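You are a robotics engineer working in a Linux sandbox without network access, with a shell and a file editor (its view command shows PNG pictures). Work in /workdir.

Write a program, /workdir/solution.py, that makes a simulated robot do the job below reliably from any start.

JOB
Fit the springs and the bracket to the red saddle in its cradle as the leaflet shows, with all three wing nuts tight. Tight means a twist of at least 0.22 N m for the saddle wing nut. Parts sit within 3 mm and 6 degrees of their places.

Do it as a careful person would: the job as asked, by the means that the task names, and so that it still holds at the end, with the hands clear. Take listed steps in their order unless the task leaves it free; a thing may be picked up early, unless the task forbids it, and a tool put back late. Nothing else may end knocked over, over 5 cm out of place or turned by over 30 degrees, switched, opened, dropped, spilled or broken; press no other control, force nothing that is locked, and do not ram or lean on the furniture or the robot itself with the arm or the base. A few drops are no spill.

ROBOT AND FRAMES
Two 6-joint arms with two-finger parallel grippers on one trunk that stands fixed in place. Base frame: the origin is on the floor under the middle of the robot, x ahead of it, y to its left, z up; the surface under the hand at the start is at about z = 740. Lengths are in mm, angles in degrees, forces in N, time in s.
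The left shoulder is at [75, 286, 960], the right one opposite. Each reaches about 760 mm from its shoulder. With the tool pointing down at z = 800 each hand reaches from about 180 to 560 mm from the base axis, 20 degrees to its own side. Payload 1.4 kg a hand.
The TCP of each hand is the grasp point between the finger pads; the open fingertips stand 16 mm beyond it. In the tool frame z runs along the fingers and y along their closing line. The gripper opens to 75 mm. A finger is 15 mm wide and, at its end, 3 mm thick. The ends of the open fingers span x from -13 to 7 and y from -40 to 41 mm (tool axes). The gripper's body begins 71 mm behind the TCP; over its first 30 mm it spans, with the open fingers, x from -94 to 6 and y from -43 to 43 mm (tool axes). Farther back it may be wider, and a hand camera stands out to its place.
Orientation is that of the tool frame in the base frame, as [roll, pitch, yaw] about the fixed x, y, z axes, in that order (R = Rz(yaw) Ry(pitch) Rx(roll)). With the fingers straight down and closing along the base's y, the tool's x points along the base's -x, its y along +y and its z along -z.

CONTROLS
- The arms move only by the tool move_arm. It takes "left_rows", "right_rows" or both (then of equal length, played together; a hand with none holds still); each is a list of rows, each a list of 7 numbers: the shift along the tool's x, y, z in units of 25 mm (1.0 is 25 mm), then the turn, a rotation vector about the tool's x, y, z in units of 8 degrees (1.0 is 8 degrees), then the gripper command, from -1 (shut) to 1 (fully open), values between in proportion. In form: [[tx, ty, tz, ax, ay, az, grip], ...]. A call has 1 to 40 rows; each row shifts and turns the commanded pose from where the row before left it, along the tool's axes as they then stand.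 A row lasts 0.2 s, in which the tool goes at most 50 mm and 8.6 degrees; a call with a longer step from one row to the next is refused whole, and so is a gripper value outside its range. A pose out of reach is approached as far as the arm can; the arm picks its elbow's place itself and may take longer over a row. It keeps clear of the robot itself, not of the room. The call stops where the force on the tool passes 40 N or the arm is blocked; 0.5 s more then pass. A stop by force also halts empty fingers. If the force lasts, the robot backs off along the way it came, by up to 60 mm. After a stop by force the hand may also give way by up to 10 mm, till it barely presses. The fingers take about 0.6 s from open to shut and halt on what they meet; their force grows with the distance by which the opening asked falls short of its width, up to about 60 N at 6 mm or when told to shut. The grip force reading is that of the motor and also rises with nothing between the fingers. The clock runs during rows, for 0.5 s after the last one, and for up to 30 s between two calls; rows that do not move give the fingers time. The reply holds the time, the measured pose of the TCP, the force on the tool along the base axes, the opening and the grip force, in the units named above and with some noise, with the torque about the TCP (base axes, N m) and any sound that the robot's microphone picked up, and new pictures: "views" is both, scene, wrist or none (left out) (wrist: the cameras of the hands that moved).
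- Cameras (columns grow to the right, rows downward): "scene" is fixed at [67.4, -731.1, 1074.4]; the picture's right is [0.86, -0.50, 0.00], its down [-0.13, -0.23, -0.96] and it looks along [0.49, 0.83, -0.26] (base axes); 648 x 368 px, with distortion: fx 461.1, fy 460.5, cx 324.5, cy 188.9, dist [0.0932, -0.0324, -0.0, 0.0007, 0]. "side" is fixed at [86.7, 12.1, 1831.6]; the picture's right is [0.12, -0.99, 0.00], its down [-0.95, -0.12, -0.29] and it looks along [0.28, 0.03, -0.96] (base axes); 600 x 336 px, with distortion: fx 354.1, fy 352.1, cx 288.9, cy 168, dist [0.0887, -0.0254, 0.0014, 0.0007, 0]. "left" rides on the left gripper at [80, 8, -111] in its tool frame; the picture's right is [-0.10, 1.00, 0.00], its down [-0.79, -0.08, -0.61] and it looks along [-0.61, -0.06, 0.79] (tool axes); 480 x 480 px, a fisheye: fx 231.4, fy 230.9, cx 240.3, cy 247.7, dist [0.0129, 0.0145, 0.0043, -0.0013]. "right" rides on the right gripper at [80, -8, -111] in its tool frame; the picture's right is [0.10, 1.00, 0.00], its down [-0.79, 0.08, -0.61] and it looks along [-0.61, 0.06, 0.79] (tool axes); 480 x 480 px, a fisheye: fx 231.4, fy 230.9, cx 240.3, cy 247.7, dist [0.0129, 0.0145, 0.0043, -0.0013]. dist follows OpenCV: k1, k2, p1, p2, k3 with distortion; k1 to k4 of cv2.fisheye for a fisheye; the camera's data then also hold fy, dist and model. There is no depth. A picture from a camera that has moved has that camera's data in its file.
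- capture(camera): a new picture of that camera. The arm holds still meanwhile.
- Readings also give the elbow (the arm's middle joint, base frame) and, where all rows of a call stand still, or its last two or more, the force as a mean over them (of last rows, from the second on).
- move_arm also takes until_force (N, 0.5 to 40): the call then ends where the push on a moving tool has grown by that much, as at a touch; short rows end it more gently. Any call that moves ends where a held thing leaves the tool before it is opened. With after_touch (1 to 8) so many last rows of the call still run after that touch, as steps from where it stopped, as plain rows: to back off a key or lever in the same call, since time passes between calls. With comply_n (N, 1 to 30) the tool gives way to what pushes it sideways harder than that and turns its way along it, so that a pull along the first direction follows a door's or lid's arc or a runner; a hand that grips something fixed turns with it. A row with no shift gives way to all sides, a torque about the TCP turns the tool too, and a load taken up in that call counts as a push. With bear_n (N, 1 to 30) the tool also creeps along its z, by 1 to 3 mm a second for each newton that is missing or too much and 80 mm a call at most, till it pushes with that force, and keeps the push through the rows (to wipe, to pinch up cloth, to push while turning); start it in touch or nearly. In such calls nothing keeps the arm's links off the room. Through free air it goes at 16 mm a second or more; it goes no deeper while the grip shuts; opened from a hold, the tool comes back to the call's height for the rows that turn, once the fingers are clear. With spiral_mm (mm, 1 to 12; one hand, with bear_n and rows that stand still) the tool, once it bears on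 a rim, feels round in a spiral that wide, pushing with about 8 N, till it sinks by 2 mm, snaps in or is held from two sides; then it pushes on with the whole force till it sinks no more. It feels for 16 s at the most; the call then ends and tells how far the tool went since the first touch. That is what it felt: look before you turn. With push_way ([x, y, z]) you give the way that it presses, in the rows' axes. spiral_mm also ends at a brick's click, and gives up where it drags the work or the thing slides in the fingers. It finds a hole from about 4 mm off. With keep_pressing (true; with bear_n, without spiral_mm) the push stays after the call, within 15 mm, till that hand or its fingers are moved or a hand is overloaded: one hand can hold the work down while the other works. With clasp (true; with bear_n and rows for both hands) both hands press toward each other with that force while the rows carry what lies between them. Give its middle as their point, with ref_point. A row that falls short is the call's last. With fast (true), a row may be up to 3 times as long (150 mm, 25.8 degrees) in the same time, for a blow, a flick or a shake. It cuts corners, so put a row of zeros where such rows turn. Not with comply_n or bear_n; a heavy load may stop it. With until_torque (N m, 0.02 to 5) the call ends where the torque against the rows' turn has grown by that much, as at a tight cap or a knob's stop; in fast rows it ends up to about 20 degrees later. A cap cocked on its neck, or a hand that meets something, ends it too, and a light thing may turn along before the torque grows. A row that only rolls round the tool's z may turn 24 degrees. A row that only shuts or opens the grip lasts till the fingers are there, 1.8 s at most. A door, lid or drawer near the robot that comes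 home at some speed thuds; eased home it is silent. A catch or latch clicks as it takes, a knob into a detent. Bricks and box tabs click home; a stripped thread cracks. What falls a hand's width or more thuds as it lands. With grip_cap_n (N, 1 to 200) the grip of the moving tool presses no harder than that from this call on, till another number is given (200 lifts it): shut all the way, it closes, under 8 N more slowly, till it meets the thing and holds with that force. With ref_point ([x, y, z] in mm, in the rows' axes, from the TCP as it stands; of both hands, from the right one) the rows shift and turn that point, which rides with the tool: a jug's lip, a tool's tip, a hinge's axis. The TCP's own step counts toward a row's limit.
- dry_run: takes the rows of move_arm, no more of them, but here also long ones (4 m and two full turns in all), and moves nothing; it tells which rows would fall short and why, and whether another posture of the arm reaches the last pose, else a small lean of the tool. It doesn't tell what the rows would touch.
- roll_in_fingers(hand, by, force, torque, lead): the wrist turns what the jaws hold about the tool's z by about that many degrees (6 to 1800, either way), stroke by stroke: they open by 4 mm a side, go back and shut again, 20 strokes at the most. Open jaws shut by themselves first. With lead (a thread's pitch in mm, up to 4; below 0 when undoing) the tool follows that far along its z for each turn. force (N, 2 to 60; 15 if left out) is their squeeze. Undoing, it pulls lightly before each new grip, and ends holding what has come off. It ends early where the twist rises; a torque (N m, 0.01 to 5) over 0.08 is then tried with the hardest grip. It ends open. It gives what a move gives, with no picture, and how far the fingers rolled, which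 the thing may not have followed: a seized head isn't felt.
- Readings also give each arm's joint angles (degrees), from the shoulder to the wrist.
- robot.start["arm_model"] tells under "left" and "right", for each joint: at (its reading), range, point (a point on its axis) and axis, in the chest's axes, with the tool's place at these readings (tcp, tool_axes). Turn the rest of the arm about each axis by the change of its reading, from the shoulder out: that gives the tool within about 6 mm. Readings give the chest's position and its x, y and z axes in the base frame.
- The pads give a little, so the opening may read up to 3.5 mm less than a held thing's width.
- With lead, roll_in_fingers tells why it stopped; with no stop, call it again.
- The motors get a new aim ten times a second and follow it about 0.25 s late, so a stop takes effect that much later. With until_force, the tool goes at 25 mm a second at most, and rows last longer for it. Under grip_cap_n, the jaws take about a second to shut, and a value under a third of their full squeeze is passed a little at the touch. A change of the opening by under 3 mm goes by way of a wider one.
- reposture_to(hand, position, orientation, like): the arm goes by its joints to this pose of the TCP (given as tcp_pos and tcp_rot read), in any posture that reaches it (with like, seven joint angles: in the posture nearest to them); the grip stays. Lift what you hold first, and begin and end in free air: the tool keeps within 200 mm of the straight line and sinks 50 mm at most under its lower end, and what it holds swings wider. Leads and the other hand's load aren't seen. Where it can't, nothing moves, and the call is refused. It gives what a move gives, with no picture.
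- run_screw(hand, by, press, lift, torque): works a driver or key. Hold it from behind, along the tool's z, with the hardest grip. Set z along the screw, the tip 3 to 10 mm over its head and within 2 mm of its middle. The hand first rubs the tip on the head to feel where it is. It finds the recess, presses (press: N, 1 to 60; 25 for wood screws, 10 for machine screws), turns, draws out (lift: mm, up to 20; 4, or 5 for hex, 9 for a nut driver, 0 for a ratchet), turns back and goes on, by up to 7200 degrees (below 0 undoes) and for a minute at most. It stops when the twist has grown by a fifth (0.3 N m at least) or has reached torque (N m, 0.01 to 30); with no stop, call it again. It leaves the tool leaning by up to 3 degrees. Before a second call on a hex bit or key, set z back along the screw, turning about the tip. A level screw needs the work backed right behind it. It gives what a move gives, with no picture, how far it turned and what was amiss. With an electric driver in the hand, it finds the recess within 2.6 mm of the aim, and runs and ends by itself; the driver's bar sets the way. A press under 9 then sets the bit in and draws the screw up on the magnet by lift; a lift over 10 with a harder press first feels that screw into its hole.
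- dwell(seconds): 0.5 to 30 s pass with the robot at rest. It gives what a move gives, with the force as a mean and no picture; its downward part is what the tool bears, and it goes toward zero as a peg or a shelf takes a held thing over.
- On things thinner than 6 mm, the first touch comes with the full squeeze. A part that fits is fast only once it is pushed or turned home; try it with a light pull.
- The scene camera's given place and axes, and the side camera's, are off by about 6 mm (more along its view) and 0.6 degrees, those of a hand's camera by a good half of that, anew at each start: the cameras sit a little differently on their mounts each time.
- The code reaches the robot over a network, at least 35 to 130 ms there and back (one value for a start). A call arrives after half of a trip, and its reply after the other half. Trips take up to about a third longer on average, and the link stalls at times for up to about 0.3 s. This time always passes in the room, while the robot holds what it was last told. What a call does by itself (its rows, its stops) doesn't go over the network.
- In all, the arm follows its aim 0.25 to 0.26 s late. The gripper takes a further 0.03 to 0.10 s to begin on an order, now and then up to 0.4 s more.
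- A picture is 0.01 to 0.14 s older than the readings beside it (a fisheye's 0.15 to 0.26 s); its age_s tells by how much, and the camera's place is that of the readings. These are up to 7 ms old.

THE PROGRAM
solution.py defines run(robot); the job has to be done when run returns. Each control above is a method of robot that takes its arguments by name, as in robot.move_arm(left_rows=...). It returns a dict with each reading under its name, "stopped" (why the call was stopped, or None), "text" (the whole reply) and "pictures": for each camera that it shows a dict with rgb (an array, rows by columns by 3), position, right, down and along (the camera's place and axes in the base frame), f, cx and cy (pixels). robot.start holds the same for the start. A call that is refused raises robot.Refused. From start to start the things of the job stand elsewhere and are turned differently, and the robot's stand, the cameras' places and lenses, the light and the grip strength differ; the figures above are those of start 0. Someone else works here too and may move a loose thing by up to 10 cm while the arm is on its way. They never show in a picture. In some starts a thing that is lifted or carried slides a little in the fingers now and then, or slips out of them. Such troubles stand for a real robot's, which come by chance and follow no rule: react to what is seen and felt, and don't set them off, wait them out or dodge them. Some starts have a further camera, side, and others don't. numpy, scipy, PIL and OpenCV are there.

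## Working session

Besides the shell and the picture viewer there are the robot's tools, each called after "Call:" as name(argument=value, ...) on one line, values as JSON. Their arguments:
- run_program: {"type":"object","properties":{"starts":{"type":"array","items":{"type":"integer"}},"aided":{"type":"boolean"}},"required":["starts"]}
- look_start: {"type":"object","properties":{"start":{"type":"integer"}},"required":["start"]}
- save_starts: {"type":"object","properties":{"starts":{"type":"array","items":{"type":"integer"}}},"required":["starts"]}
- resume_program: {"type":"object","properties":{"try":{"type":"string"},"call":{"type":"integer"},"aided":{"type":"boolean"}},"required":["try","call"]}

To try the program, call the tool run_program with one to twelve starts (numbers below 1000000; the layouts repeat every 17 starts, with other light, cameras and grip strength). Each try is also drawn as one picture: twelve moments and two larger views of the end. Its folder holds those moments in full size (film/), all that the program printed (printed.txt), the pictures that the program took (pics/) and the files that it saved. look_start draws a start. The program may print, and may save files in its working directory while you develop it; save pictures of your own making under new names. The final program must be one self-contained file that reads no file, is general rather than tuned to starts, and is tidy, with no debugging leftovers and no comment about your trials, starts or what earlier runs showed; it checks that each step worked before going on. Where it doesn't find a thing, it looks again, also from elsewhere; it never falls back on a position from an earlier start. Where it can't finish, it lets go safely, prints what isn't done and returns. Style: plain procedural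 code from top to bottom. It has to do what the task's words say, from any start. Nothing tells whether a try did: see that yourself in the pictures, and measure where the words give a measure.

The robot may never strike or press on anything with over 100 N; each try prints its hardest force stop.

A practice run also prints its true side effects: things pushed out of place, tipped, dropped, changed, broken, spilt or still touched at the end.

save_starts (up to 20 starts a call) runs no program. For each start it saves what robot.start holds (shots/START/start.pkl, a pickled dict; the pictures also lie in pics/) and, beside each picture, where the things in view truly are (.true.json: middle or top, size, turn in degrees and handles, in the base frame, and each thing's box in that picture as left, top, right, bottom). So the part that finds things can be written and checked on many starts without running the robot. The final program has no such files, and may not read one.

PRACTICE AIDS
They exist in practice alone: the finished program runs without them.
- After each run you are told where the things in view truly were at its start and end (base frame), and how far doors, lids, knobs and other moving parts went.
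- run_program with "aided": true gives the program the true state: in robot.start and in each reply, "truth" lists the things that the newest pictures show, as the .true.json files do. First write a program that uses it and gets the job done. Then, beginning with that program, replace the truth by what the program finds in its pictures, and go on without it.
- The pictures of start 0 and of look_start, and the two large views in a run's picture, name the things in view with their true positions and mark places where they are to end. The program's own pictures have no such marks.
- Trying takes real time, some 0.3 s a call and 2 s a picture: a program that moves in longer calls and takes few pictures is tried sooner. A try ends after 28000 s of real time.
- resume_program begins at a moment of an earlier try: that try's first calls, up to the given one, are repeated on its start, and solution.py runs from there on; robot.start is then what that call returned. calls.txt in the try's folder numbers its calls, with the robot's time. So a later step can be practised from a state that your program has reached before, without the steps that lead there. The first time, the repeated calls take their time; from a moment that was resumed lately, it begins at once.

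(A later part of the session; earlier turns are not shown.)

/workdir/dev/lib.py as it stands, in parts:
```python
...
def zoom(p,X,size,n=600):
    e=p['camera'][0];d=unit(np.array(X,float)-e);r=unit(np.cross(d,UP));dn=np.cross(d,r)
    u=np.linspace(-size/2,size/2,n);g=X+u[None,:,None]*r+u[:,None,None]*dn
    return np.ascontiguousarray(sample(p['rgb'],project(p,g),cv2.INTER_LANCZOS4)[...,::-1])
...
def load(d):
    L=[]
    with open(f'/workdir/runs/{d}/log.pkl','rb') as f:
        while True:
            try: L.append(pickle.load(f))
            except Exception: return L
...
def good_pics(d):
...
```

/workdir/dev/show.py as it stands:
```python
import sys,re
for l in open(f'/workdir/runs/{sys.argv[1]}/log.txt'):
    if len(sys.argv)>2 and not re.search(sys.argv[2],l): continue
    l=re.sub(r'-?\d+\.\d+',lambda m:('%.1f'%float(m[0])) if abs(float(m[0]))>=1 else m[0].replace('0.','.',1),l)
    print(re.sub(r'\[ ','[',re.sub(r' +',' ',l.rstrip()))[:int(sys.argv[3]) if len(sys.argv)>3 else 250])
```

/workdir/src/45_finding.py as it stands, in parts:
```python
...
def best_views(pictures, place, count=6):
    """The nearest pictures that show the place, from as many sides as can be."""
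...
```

View /workdir/tmp/a.png

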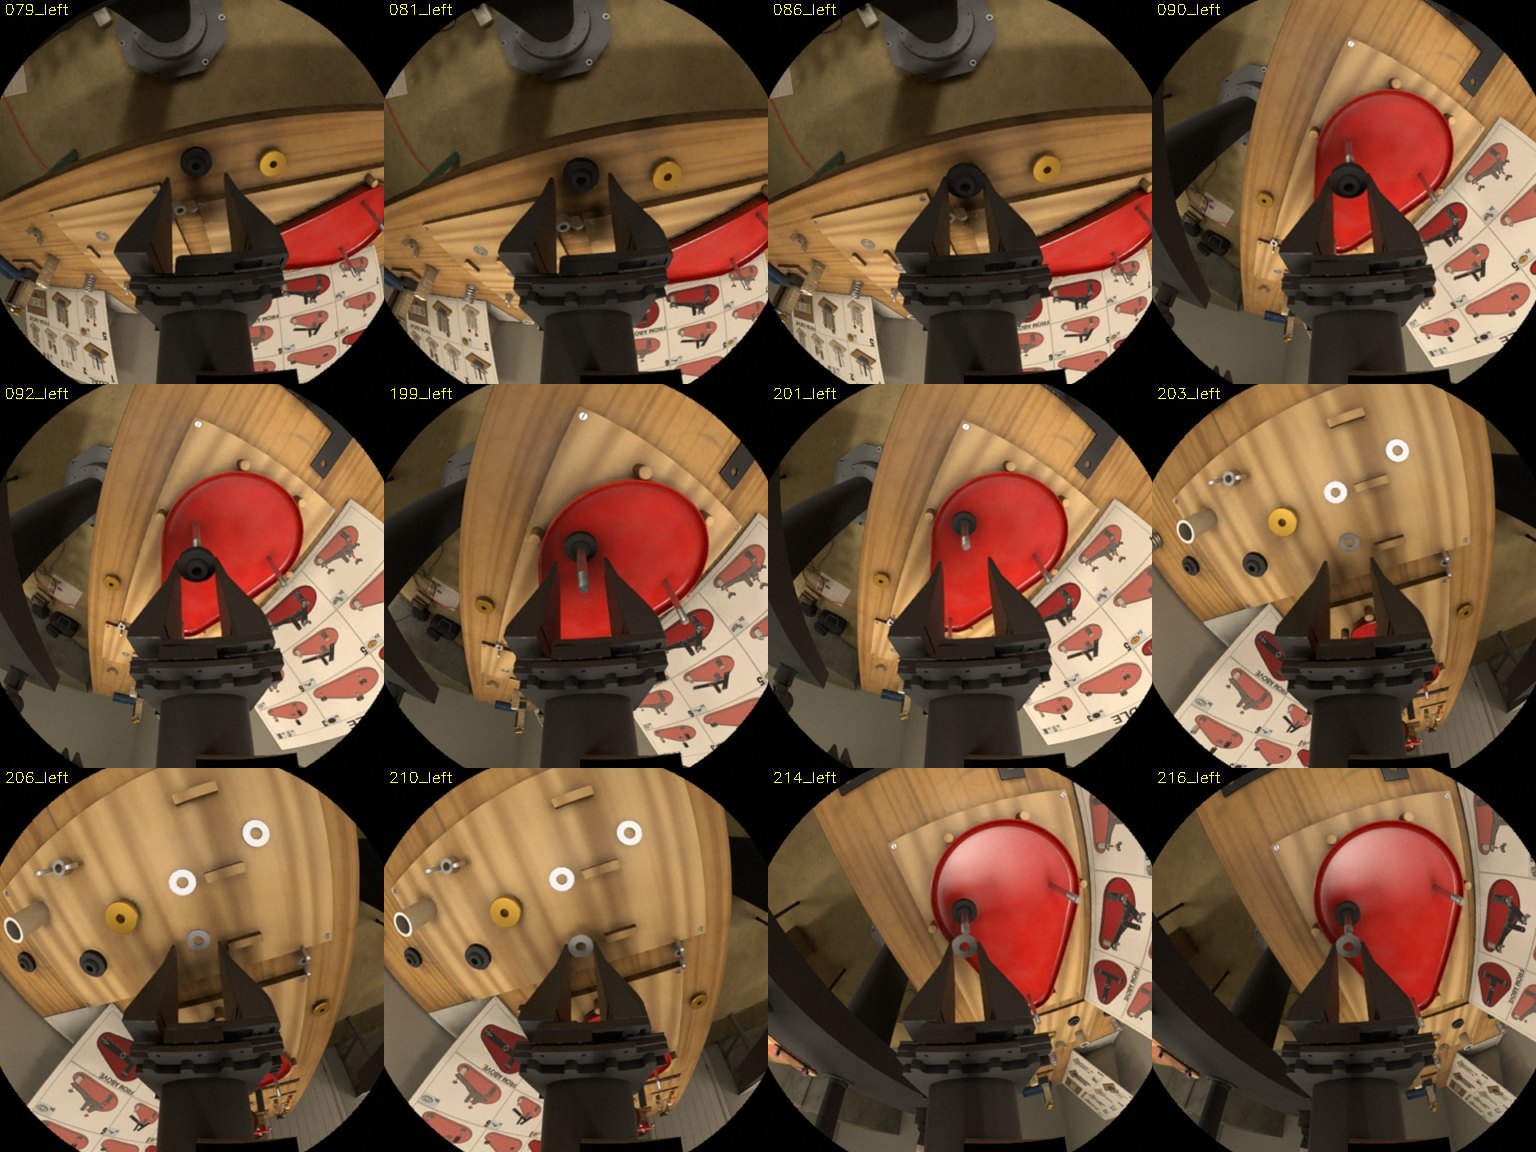

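```bash
cd /workdir; for s in 38 43; do python dev/show.py 007_start$s 'PLAN|wiggle|spiral|down' 150 | head -44; done
```

```text
[59 134] PLAN pad left 1 .00 True [302.5 21.7 740. ] [305.0, 22.0, 746.0]
[105 249] wiggle [-3.4 -2.8 -1.2] tilt [.47 .35 .05] F [-.4 .5 1.4] Tz -.01 lag [.48 .79 -.31 -.59 .44 .67] w 29.0 2
[106 255] wiggle [-3.4 -4.9 -1.2] tilt [.18 .87 -.07] F [-2.5 -.6 2.7] Tz .03 lag [.72 .69 -.16 -1.0 .26 .83] w 29.0 4
[107 260] wiggle [-2.0 -5.7 -1.0] tilt [-.17 1.1 -.09] F [-.7 -.4 1.4] Tz .05 lag [.68 .66 -.05 -1.3 -.34 .77] w 29.0 6
[108 266] wiggle [-.27 -3.3 -1.4] tilt [.6 1.3 -.05] F [-2.3 -.2 1. ] Tz .07 lag [.7 .64 -.21 -1.4 -0. .82] w 29.0 9
[112 277] wiggle [-1.3 -4.2 -1.2] tilt [.53 .27 -.15] F [-1.8 -.7 2.6] Tz -.02 lag [.53 1.1 -.29 -.64 .67 .54] w 29.0 2
[113 283] wiggle [-1.4 -4.8 -1.2] tilt [.24 .78 -.27] F [-3.3 -.8 3.1] Tz .02 lag [.57 1.1 -.27 -1.0 .49 .47] w 28.8 4
[114 289] wiggle [-1.4 -6.3 -1.4] tilt [.52 1.1 .04] F [-1.5 -.6 1.7] Tz .05 lag [.93 1.0 -.28 -1.3 .55 1.1] w 28.8 6
[115 295] wiggle [-1.9 -7.6 -1.4] tilt [.27 1.7 -.08] F [-2.9 -.9 3.8] Tz .07 lag [1.1 1.1 -.47 -1.8 .31 1.1] w 28.8 9
[119 306] wiggle [-3.0 -1.1 -1.5] tilt [.16 .21 -.16] F [-2.1 -.4 2. ] Tz .00 lag [.62 .86 -.45 -.32 -.03 .62] w 28.8 2
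[120 312] wiggle [-3.1 -2.6 -1.3] tilt [.12 .59 -.17] F [-1.6 -.4 3. ] Tz .05 lag [.93 .9 -.5 -.61 .21 .93] w 28.8 4
[121 317] wiggle [-2.4 -3.1 -1.2] tilt [.15 .87 -.37] F [-1.6 -1.2 3.7] Tz -.02 lag [1.0 .88 -.48 -.9 0. .83] w 28.8 6
[122 323] wiggle [1.7 .59 -1.6] tilt [.66 .88 -.15] F [-1. -1.1 2. ] Tz .04 lag [.68 .64 -.27 -1. .33 .69] w 28.8 9
[126 334] wiggle [.4 1.0 -1.5] tilt [.34 .24 -.16] F [-1.4 -1.1 1.4] Tz .05 lag [.51 1.1 -.41 -.49 .55 .51] w 28.8 2
[127 340] wiggle [1.3 .01 -6.4] tilt [-.02 .49 -.28] F [-1.3 -.1 -.1] Tz .03 lag [.57 .71 -.93 .33 .31 .47] w 28.8 4
[131 351] wiggle [1.2 -3.1 -1.4] tilt [.48 .36 .05] F [-.6 .7 5.1] Tz .03 lag [.41 1.4 .13 -1.1 1.1 .62] w 28.8 2
[132 356] wiggle [1.4 -2.4 -1.8] tilt [.88 .46 -.13] F [-1.3 .5 6.8] Tz .04 lag [.61 1.6 -.27 -.99 1.5 .64] w 28.8 4
[133 362] wiggle [1.5 -2.5 -1.9] tilt [.9 1.0 -.24] F [-2.1 -.5 5.4] Tz .00 lag [.65 1.4 -.07 -1.6 1.4 .58] w 28.8 6
[134 368] wiggle [1.5 -3.3 -1.8] tilt [1.1 1.4 -.13] F [-2. -1.1 5.7] Tz .04 lag [.92 1.6 -.36 -1.9 1.6 .96] w 28.8 9
[138 395] spiral [.59 -.05 -65.6] tilt [-1.3 .51 -.42] F [-1. -.5 3.6] Tz -.05 lag [0. 0. 0. 0. 0. 0.] w 28.8
[144 423] spiral [-1.1 1.4 -1.5] tilt [-.13 -.18 -.05] F [-3.1 .8 4.6] Tz -.06 lag [0. 0. 0. 0. 0. 0.] w 28.8
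[162 453] down [.61 .33 -34.4] tilt [.11 .15 -.07] F [.7 .1 .9] Tz .01 lag [-.08 .28 .84 -.77 .02 -.29] w 28.5
[166 458] PLAN washer left 1 -2.5 True [454.9 -68.3 749. ] [457.0, -67.0, 750.0]
[213 555] wiggle [-.46 2.2 .64] tilt [.37 .19 .11] F [-1.2 -.1 4.5] Tz .01 lag [.43 1.1 -.27 -.91 .47 .7 ] w 20.5 2
[214 561] wiggle [1.6 1.7 -3.9 ] tilt [.19 .24 -0. ] F [-1.9 -.3 .6] Tz .02 lag [.47 .61 -.65 .12 .37 .64] w 20.5 4
[218 571] wiggle [-5.9 1.4 .51] tilt [.63 .53 .34] F [-2.8 -.1 4.1] Tz .02 lag [.34 1.4 -.32 -1.3 .65 .85] w 20.5 2
[219 577] wiggle [-4.6 .35 .61] tilt [.72 .81 .16] F [-2.6 -.2 3.5] Tz -.01 lag [.57 1.3 -.09 -1.5 1.0 .91] w 20.5 4
[220 582] wiggle [-4.1 -1.6 .75] tilt [.59 1.1 -.14] F [-1.8 -1.7 5.5] Tz .03 lag [.85 1.4 -.13 -1.7 .82 .88] w 20.5 6
[221 588] wiggle [-.05 -.69 .6 ] tilt [.57 .97 .05] F [-1.4 .2 1.9] Tz -.02 lag [.65 1.3 -.01 -1.7 .83 .88] w 20.5 9
[225 599] wiggle [-2.4 -2.2 .64] tilt [.7 .42 .14] F [-1.2 -.1 2.2] Tz .01 lag [.39 .99 -.16 -1.2 .8 .69] w 20.5 2
[226 605] wiggle [-1.5 -3.6 .56] tilt [.66 .64 .04] F [-2.1 -.6 2.1] Tz .05 lag [.64 .97 -.13 -1.3 .7 .86] w 20.5 4
[227 610] wiggle [.91 -4.0 .76] tilt [.27 .64 -.18] F [-1.7 -2.1 1.1] Tz .03 lag [.49 1.1 -.14 -1.3 .33 .48] w 20.5 6
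[228 616] wiggle [4.4 -3.6 .57] tilt [.64 .55 .14] F [-1.9 -.3 3. ] Tz .02 lag [.61 .86 .04 -1.3 .56 .92] w 20.5 9
[232 626] wiggle [-5.4 1.2 .84] tilt [.52 .45 .13] F [-1.9 -.8 4.3] Tz -.01 lag [.47 1.5 -.31 -1.2 .59 .77] w 20.5 2
[233 632] wiggle [-5.4 .02 .79] tilt [.2 .75 .02] F [-3.8 -1.3 4.9] Tz .01 lag [.6 1.7 -.55 -1.2 .54 .8 ] w 20.5 4
[234 638] wiggle [-3.9 -.18 .61] tilt [.63 .84 -.05] F [-1.9 -1. 5.2] Tz .04 lag [.85 1.5 -.46 -1.4 .54 .98] w 20.5 6
[235 643] wiggle [-.57 -.71 .38] tilt [.53 .77 -.26] F [-2.9 -1.7 5.9] Tz .02 lag [.87 1.6 -.53 -1.2 .85 .79] w 20.5 9
[239 654] wiggle [-.99 .62 .36] tilt [.45 .89 .14] F [-2.5 -.7 5.4] Tz -.01 lag [.42 1.8 .14 -1.7 .99 .75] w 20.5 2
[240 660] wiggle [.76 -.06 -8.4] tilt [.08 1. .02] F [-1. 1. .3] Tz -.02 lag [.39 .94 -.7 .15 .93 .61] w 20.5 4
[244 682] spiral [-3.9 8.7 .54] tilt [2.7 -.67 1.1] F [-.9 2.4 3.6] Tz -.03 lag [0. 0. 0. 0. 0. 0.] w 20.5
[250 708] spiral [3.8 3.5 .61] tilt [1.3 -.63 -.06] F [-2.2 1.7 4.5] Tz -.01 lag [0. 0. 0. 0. 0. 0.] w 20.5
[278 753] down [.48 1.4 -34.9] tilt [.14 -.25 .13] F [.8 -.1 .5] Tz -.02 lag [-.05 .57 .18 -.03 .37 -.25] w 20.5
[282 758] PLAN nut right 2 20.0 True [538.3 -182.7 749. ] [539.0, -182.0, 760.0]
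[59 133] PLAN pad right 2 -2.5 True [474.0 -250.3 749. ] [475.0, -250.0, 755.0]
[106 228] wiggle [.76 1.1 -6.0] tilt [-.39 .68 .43] F [-2.4 -1.9 -.2] Tz .01 lag [-.16 .11 -.08 -.41 -.11 .16] w 28.6 2
[113 244] wiggle [3.1 3.1 1.4] tilt [.14 -.11 -.07] F [-1.5 -1.1 1.6] Tz .03 lag [-.18 .83 .15 -.39 -.16 -.2 ] w 28.6 2
[114 250] wiggle [3.6 4.2 1.5] tilt [.14 .28 .13] F [-.8 -.1 1. ] Tz -.03 lag [-.23 .2 1.4 -1.3 .3 -.19] w 28.6 4
[115 256] wiggle [7.3 3.6 -1.4] tilt [-.08 .25 .26] F [-.1 .6 -.7] Tz .02 lag [-.04 -.93 3.0 -1.9 .28 .12] w 28.6 6
[116 262] wiggle [5.9 -.32 -9.4] tilt [-.68 1.7 .1 ] F [-.1 .2 .1] Tz .03 lag [.27 -1.8 3.0 -2.6 .43 .46] w 28.6 9
[120 273] wiggle [2.6 -2.3 1.2] tilt [.33 .21 .32] F [-1.3 -2. 2.1] Tz .00 lag [-.08 .38 1.8 -1.2 .2 .22] w 28.6 2
[121 278] wiggle [2.9 -2.0 1.1] tilt [-.04 .12 .23] F [-4.7 -2.3 .9] Tz -.03 lag [-.25 .72 1.2 -1.1 .47 -.1 ] w 28.6 4
[122 284] wiggle [2.8 -1.2 1.2] tilt [.35 .53 .53] F [-2.4 -2.3 2.6] Tz -.03 lag [-.09 .95 .68 -.94 .77 .31] w 28.6 6
[123 290] wiggle [3.6 -2.4 -.2 ] tilt [-.29 .98 .45] F [-1.6 .1 .3] Tz .00 lag [-.02 .46 1.4 -1.9 .74 .4 ] w 28.6 9
[127 301] wiggle [4.2 3.5 1.3] tilt [.33 -.08 .24] F [.1 .2 3. ] Tz .00 lag [-.19 1.5 1.3 -.55 .65 .15] w 28.6 2
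[128 307] wiggle [5.0 3.9 .77] tilt [.29 .11 .03] F [-2.6 -.3 3.8] Tz .01 lag [-.23 1.6 1.1 -.58 1.2 -.25] w 28.6 4
[129 313] wiggle [4.8 4.6 .76] tilt [.12 .28 .54] F [-3.7 -1.6 4.4] Tz .01 lag [-.26 1.6 1.1 -.86 1.2 .15] w 28.6 6
[130 319] wiggle [-7.2 -4.2 -21.5] tilt [-2.7 4.5 .79] F [-.3 -.2 3.4] Tz -.02 lag [-.13 -1.9 3.2 -4.5 1.1 .59] w 28.6 9
[134 332] spiral [-2.8 .91 -62.3] tilt [.13 -.8 .07] F [-.5 .2 .9] Tz -.03 lag [0. 0. 0. 0. 0. 0.] w 28.6
[140 360] spiral [2.0 -3.0 .66] tilt [1.6 .31 .65] F [-.9 .3 6.4] Tz -.03 lag [0. 0. 0. 0. 0. 0.] w 28.6
[152 379] down [-1.5 -.12 -34.7] tilt [-.31 .42 -.09] F [-1.3 .1 0. ] Tz .00 lag [-.22 .12 1.2 -1.3 -.01 -.37] w 28.6
[156 385] PLAN washer left 1 .00 True [365.0 -114.5 749. ] [367.0, -113.0, 750.0]
[203 489] wiggle [-1.1 -.44 -.92] tilt [.22 -.1 -.39] F [-2.1 .2 .2] Tz -.01 lag [.24 .84 -.2 -.43 .29 .03] w 19.2 2
[204 494] wiggle [.6 .46 -2.8] tilt [.15 -.28 -.15] F [-.9 .8 1. ] Tz .01 lag [.18 .88 -.77 .49 .5 .19] w 19.2 4
[208 506] wiggle [.86 4.9 -.84] tilt [.16 .05 .14] F [-2.5 0. 3. ] Tz .01 lag [.03 1.3 -.31 -.43 .55 .21] w 19.2 2
[209 511] wiggle [.9 1.9 -1.1] tilt [-.03 .66 -.18] F [-2.4 .4 2.7] Tz .01 lag [.34 1.0 .09 -.89 .14 .32] w 19.2 4
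[210 517] wiggle [2.5 4.6 -.75] tilt [.44 .59 -.3 ] F [-2.1 .2 3.3] Tz .01 lag [.21 1.2 -.18 -.91 .05 .08] w 19.2 6
[211 522] wiggle [1.1 .28 -7.5] tilt [-.39 1.7 -.31] F [-1.9 -.1 .9] Tz .04 lag [.49 .45 -.55 -.46 -.43 .33] w 19.2 9
[215 534] wiggle [5.2 -1.4 -.72] tilt [.25 -.52 -.25] F [-2.2 .4 1.1] Tz .00 lag [.25 1.1 -.53 .1 .11 .15] w 19.2 2
[216 540] wiggle [5.7 -1.8 -.72] tilt [-.22 .31 -.14] F [-.9 .7 -.1] Tz .04 lag [.1 .81 -.01 -.6 -0. .1 ] w 19.2 4
[217 545] wiggle [8.5 -1.5 -.83] tilt [.57 -0. -.27] F [-1.2 -.1 1.7] Tz .03 lag [.4 .62 .1 -.53 .15 .29] w 19.2 6
[218 551] wiggle [5.5 -6.5 -1.2] tilt [-.46 .94 -.38] F [-2.6 -2.6 4.4] Tz .04 lag [.82 .96 -.27 -.95 -.41 .61] w 19.2 9
[222 562] wiggle [-.58 .29 -4.5] tilt [-.02 -.21 -.39] F [-1.8 .3 -.5] Tz -.01 lag [.2 .79 -.48 .54 -.03 -.01] w 19.2 2
[226 573] wiggle [-2.5 -1.4 -1.4] tilt [.73 .64 -.09] F [-3.3 -.6 3.9] Tz .03 lag [.3 1.3 .48 -1.2 .68 .34] w 19.2 2
[227 578] wiggle [-2.2 -1.5 -1.5] tilt [.64 .68 -.09] F [-1.8 -.2 4.8] Tz .03 lag [.43 1.6 .04 -.85 1.2 .48] w 19.2 4
[228 584] wiggle [-2.4 -3.1 -1.2] tilt [.64 1.2 -.01] F [-3.2 -1.4 7.3] Tz .01 lag [.69 1.5 .36 -1.5 1.0 .82] w 19.2 6
[229 590] wiggle [-3.0 -4.5 -1.4] tilt [.49 1.9 -.13] F [-2.5 -1.9 7.6] Tz .03 lag [.89 1.5 .34 -2.1 .5 .9 ] w 19.2 9
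[233 609] spiral [.93 13.0 -1.6] tilt [-1.9 -2.2 -.01] F [-1.1 -.8 4.8] Tz -.03 lag [0. 0. 0. 0. 0. 0.] w 19.2
[239 638] spiral [-.91 -.54 -64.6] tilt [.06 .19 -.16] F [-.7 -.1 -.6] Tz .01 lag [0. 0. 0. 0. 0. 0.] w 19.2
[267 689] down [-.29 .88 -34.0] tilt [-.03 .1 .06] F [0. .1 -.1] Tz -.02 lag [-.27 .64 .41 -.6 -.12 -.36] w 19.2
[271 693] PLAN nut left 1 .00 True [308.5 45.1 740. ] [309.0, 45.0, 751.0]
```

```bash
cd /workdir; python - <<'E'
import sys;sys.path.insert(0,'dev')
from lib import *
for s in (35,36,37,38,40,42,43,45,47,48,49,50):
    L=[e for e in load(f'007_start{s}') if e['kind']=='state' and e['part']=='nut']
    f=lambda e:'%.1f,%.1f,%.1f'%tuple(e['rel'])
    print(s,'|'.join(f(e) for e in L if e['tag']=='peck'))
    print('    up Fz',[float(e['force'][2]) for e in L if e['tag']=='up'],'T','|'.join(f(e) for e in L if e['tag']=='turn'),'pull',[(f(e),float(e['force'][2])) for e in L if e['tag']=='pull'])
E
rm -f tmp/a.png; python - <<'E'
import sys;sys.path.insert(0,'/workdir/dev')
import os;os.chdir('/workdir')
from lib import *
LAY=pickle.load(open('tmp/layouts.pkl','rb'));rows=[]
for s in (36,42,37,35):
    P=good_pics(f'007_start{s}');t=max([t for t in LAY[s%17] if 'nut' in t['name']],key=lambda t:t['tilt']);print(t)
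    c=np.array(t['centre']);V=best_views(P,c);ims=[zoom(p,c,64,200) for p in V];ims+=[ims[0]*0]*(6-len(V));rows.append(np.hstack(ims))
cv2.imwrite('tmp/a.png',np.vstack(rows))
E
```

```text
35 -3.6,0.1,0.0|-1.7,-0.1,-0.9|-0.8,-0.0,-0.3|-3.2,0.7,-0.6|-2.2,-0.8,-1.1|-3.2,0.2,-0.5|-3.1,0.7,-0.6|-3.3,-0.2,-1.4
    up Fz [0.3, -1.1, 0.1, -0.9, -1.1, -0.1, -1.6] T -3.5,-0.1,-1.0|-3.8,1.3,-0.5|-2.8,0.3,-0.4|-1.9,-0.8,-1.0|-1.8,-1.5,-1.4 pull [('-1.0,-1.5,-0.2', -0.3)]
36 -1.4,-0.9,-3.3|-0.5,-0.1,-3.4|-1.5,1.0,-3.1|-0.9,-0.2,-3.1|-3.0,2.0,-4.3|-4.0,0.6,-4.0|-3.5,0.5,-4.3|-2.8,1.1,-4.6
    up Fz [-0.8, -1.2, -0.5, -0.8, -0.5, -1.1, 0.0] T -3.7,-0.5,-4.3|-4.2,2.0,-4.9|-2.1,1.2,-5.1|-0.5,2.6,-4.3|9.7,10.2,2.2 pull [('3.2,5.1,-9.4', 0.8)]
37 -3.3,-1.3,-4.3|-2.6,-0.1,-4.0|-2.3,-2.0,-3.9|-1.3,-1.4,-3.8|-3.9,-0.3,-3.9|-1.5,-0.6,-3.7|-1.3,0.1,-3.9|-3.6,0.9,-4.3
    up Fz [-1.4, -0.6, -1.6, -1.6, -0.3, -0.8, -1.0] T -1.6,-0.5,-3.7|-2.5,1.1,-4.2|-1.2,1.8,-3.8|0.1,1.9,-3.6|-0.8,-0.7,-3.4 pull [('-3.6,-0.4,1.1', -1.2)]
38 -1.2,0.0,0.3|-1.4,-0.1,0.6|-0.4,-0.1,0.6|-0.8,0.7,0.7|-0.9,0.9,0.9|-3.1,2.1,0.6|-0.2,1.7,1.0|-3.2,-0.2,-0.6
    up Fz [-0.4, -0.3, -0.3, 0.1, -0.8, -1.0, -0.2] T -6.6,-3.0,-8.9|-12.6,-6.5,-23.3|-15.4,-1.4,-21.4|-12.9,2.2,-14.6|-8.7,7.3,-11.2 pull [('-1.2,1.8,6.1', -0.3)]
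40 1.3,-0.3,-0.3|0.2,1.1,-0.5|1.0,-0.0,-0.4|1.6,0.1,-0.1|1.0,-0.4,-0.2|0.7,-0.4,-0.3|2.0,1.6,-0.1|-0.1,0.8,-1.1
    up Fz [-0.9, -0.1, -1.6, -0.7, -0.7, 0.4, -0.9] T -2.3,-1.5,0.2|0.4,-0.7,-0.3|3.2,-0.9,-0.3|5.0,-2.3,-0.3|5.2,-1.8,-0.1 pull [('-1.1,0.0,4.4', -0.5)]
42 0.0,-1.3,1.9|-1.2,-1.6,1.5|0.1,-0.6,1.4|-0.5,-0.5,1.6|0.0,0.0,1.6|-2.7,-3.9,0.9|0.1,-1.8,2.0|-0.2,-1.3,1.1
    up Fz [0.1, -0.6, -0.4, -0.3, -0.6, -0.9, -0.8] T -3.8,0.6,1.4|0.4,1.4,1.9|3.2,0.7,2.1|5.8,-1.6,1.8|6.0,-4.4,1.4 pull [('3.5,-1.9,2.8', 2.1)]
43 -3.6,0.9,-2.1|-3.0,1.2,-1.9|-2.8,1.2,-1.9|-3.2,1.6,-2.0|-2.8,1.2,-1.8|-2.8,0.7,-1.6|-4.1,2.4,-1.4|-2.3,0.6,-2.1
    up Fz [-2.2, -1.3, -1.3, -0.9, -1.4, 0.0, -0.9] T 2.1,-1.9,-1.8|1.2,0.6,-2.8|1.1,-0.3,-2.8|-0.2,-0.1,-3.2|-1.1,1.3,-2.9 pull [('-2.6,1.1,-2.2', -5.0)]
45 -1.5,0.5,-0.9|-0.4,-2.1,-0.8|-2.9,1.1,-0.5|0.6,0.3,0.3|-1.9,-0.8,-1.0|-2.4,-0.8,-0.5|-2.3,-0.1,-0.1|-2.4,-0.8,-1.4
    up Fz [-0.4, -0.6, -1.2, 0.0, -0.6, -2.3, -0.5] T 0.8,5.9,2.7|-1.8,1.6,-0.5|-0.7,1.0,-0.4|-0.1,-0.2,-1.4|0.8,-0.7,-1.4 pull [('2.0,-0.0,0.0', -2.3)]
47 
    up Fz [] T  pull []
48 -1.2,0.5,-4.2|1.7,0.6,-5.5|-2.3,1.0,-4.1|-1.6,0.3,-4.1|-0.7,0.8,-4.2|-0.5,0.9,-4.3|1.7,1.0,-5.4|-2.1,0.2,-4.4
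    up Fz [-0.6, -1.4, -0.6, -0.6, -1.2, -1.0, -1.2] T -1.7,3.8,-4.7|-1.2,1.8,-5.5|-0.5,0.2,-5.7|-0.1,-0.9,-5.6|-1.3,-1.4,-6.2 pull [('-2.2,-0.7,-5.4', -3.6)]
49 -3.2,-0.6,-4.4|-2.1,-0.0,-4.8|-3.6,0.1,-4.7|-3.5,1.2,-4.5|-4.1,1.0,-4.3|-4.6,-1.0,-4.8|-5.0,1.7,-4.3|-6.4,1.3,-4.9
    up Fz [-1.2, -1.2, -1.7, -1.3, -1.1, 0.1, -0.6] T -2.4,2.2,-4.8|0.3,4.8,-4.8|2.2,1.1,-6.0|0.8,-1.5,-6.4|-1.1,-3.1,-6.3 pull [('-1.7,-2.2,-4.8', -5.7)]
50 -1.7,-0.2,-3.3|-2.2,-0.8,-3.4|-1.6,0.7,-3.3|-2.2,-0.4,-3.2|-4.3,1.2,-2.2|-2.0,-0.5,-3.2|-3.4,2.3,-2.4|-2.2,-0.6,-3.6
    up Fz [-0.8, -1.3, -0.5, -0.2, -0.8, -0.9, -1.6] T 5.6,-7.2,-3.3|5.9,-15.2,-5.0|5.4,-10.7,-8.7|4.8,-12.3,-8.3|6.3,-13.0,-7.2 pull [('7.9,-8.7,3.3', -2.4)]
{'name': 'saddle wing nut', 'centre': [367.0, -334.0, 747.0], 'size': [41.0, 17.0, 23.0], 'yaw': 152.0, 'tilt': 120, 'foot_top_z': [734.0, 760.0], 'box': [65, 213, 77, 232]}
{'name': 'saddle wing nut', 'centre': [295.0, -227.0, 747.0], 'size': [41.0, 17.0, 23.0], 'yaw': 124.0, 'tilt': 120, 'foot_top_z': [734.0, 760.0], 'box': [77, 179, 93, 200]}
{'name': 'saddle wing nut', 'centre': [378.0, 1.0, 749.0], 'size': [41.0, 17.0, 23.0], 'yaw': 8.0, 'tilt': 85, 'foot_top_z': [733.0, 765.0], 'box': [188, 208, 205, 233]}
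{'name': 'saddle wing nut', 'centre': [360.0, -98.0, 755.0], 'size': [41.0, 17.0, 23.0], 'yaw': -163.0, 'tilt': 42, 'foot_top_z': [732.0, 779.0], 'box': [156, 194, 170, 220]}
```

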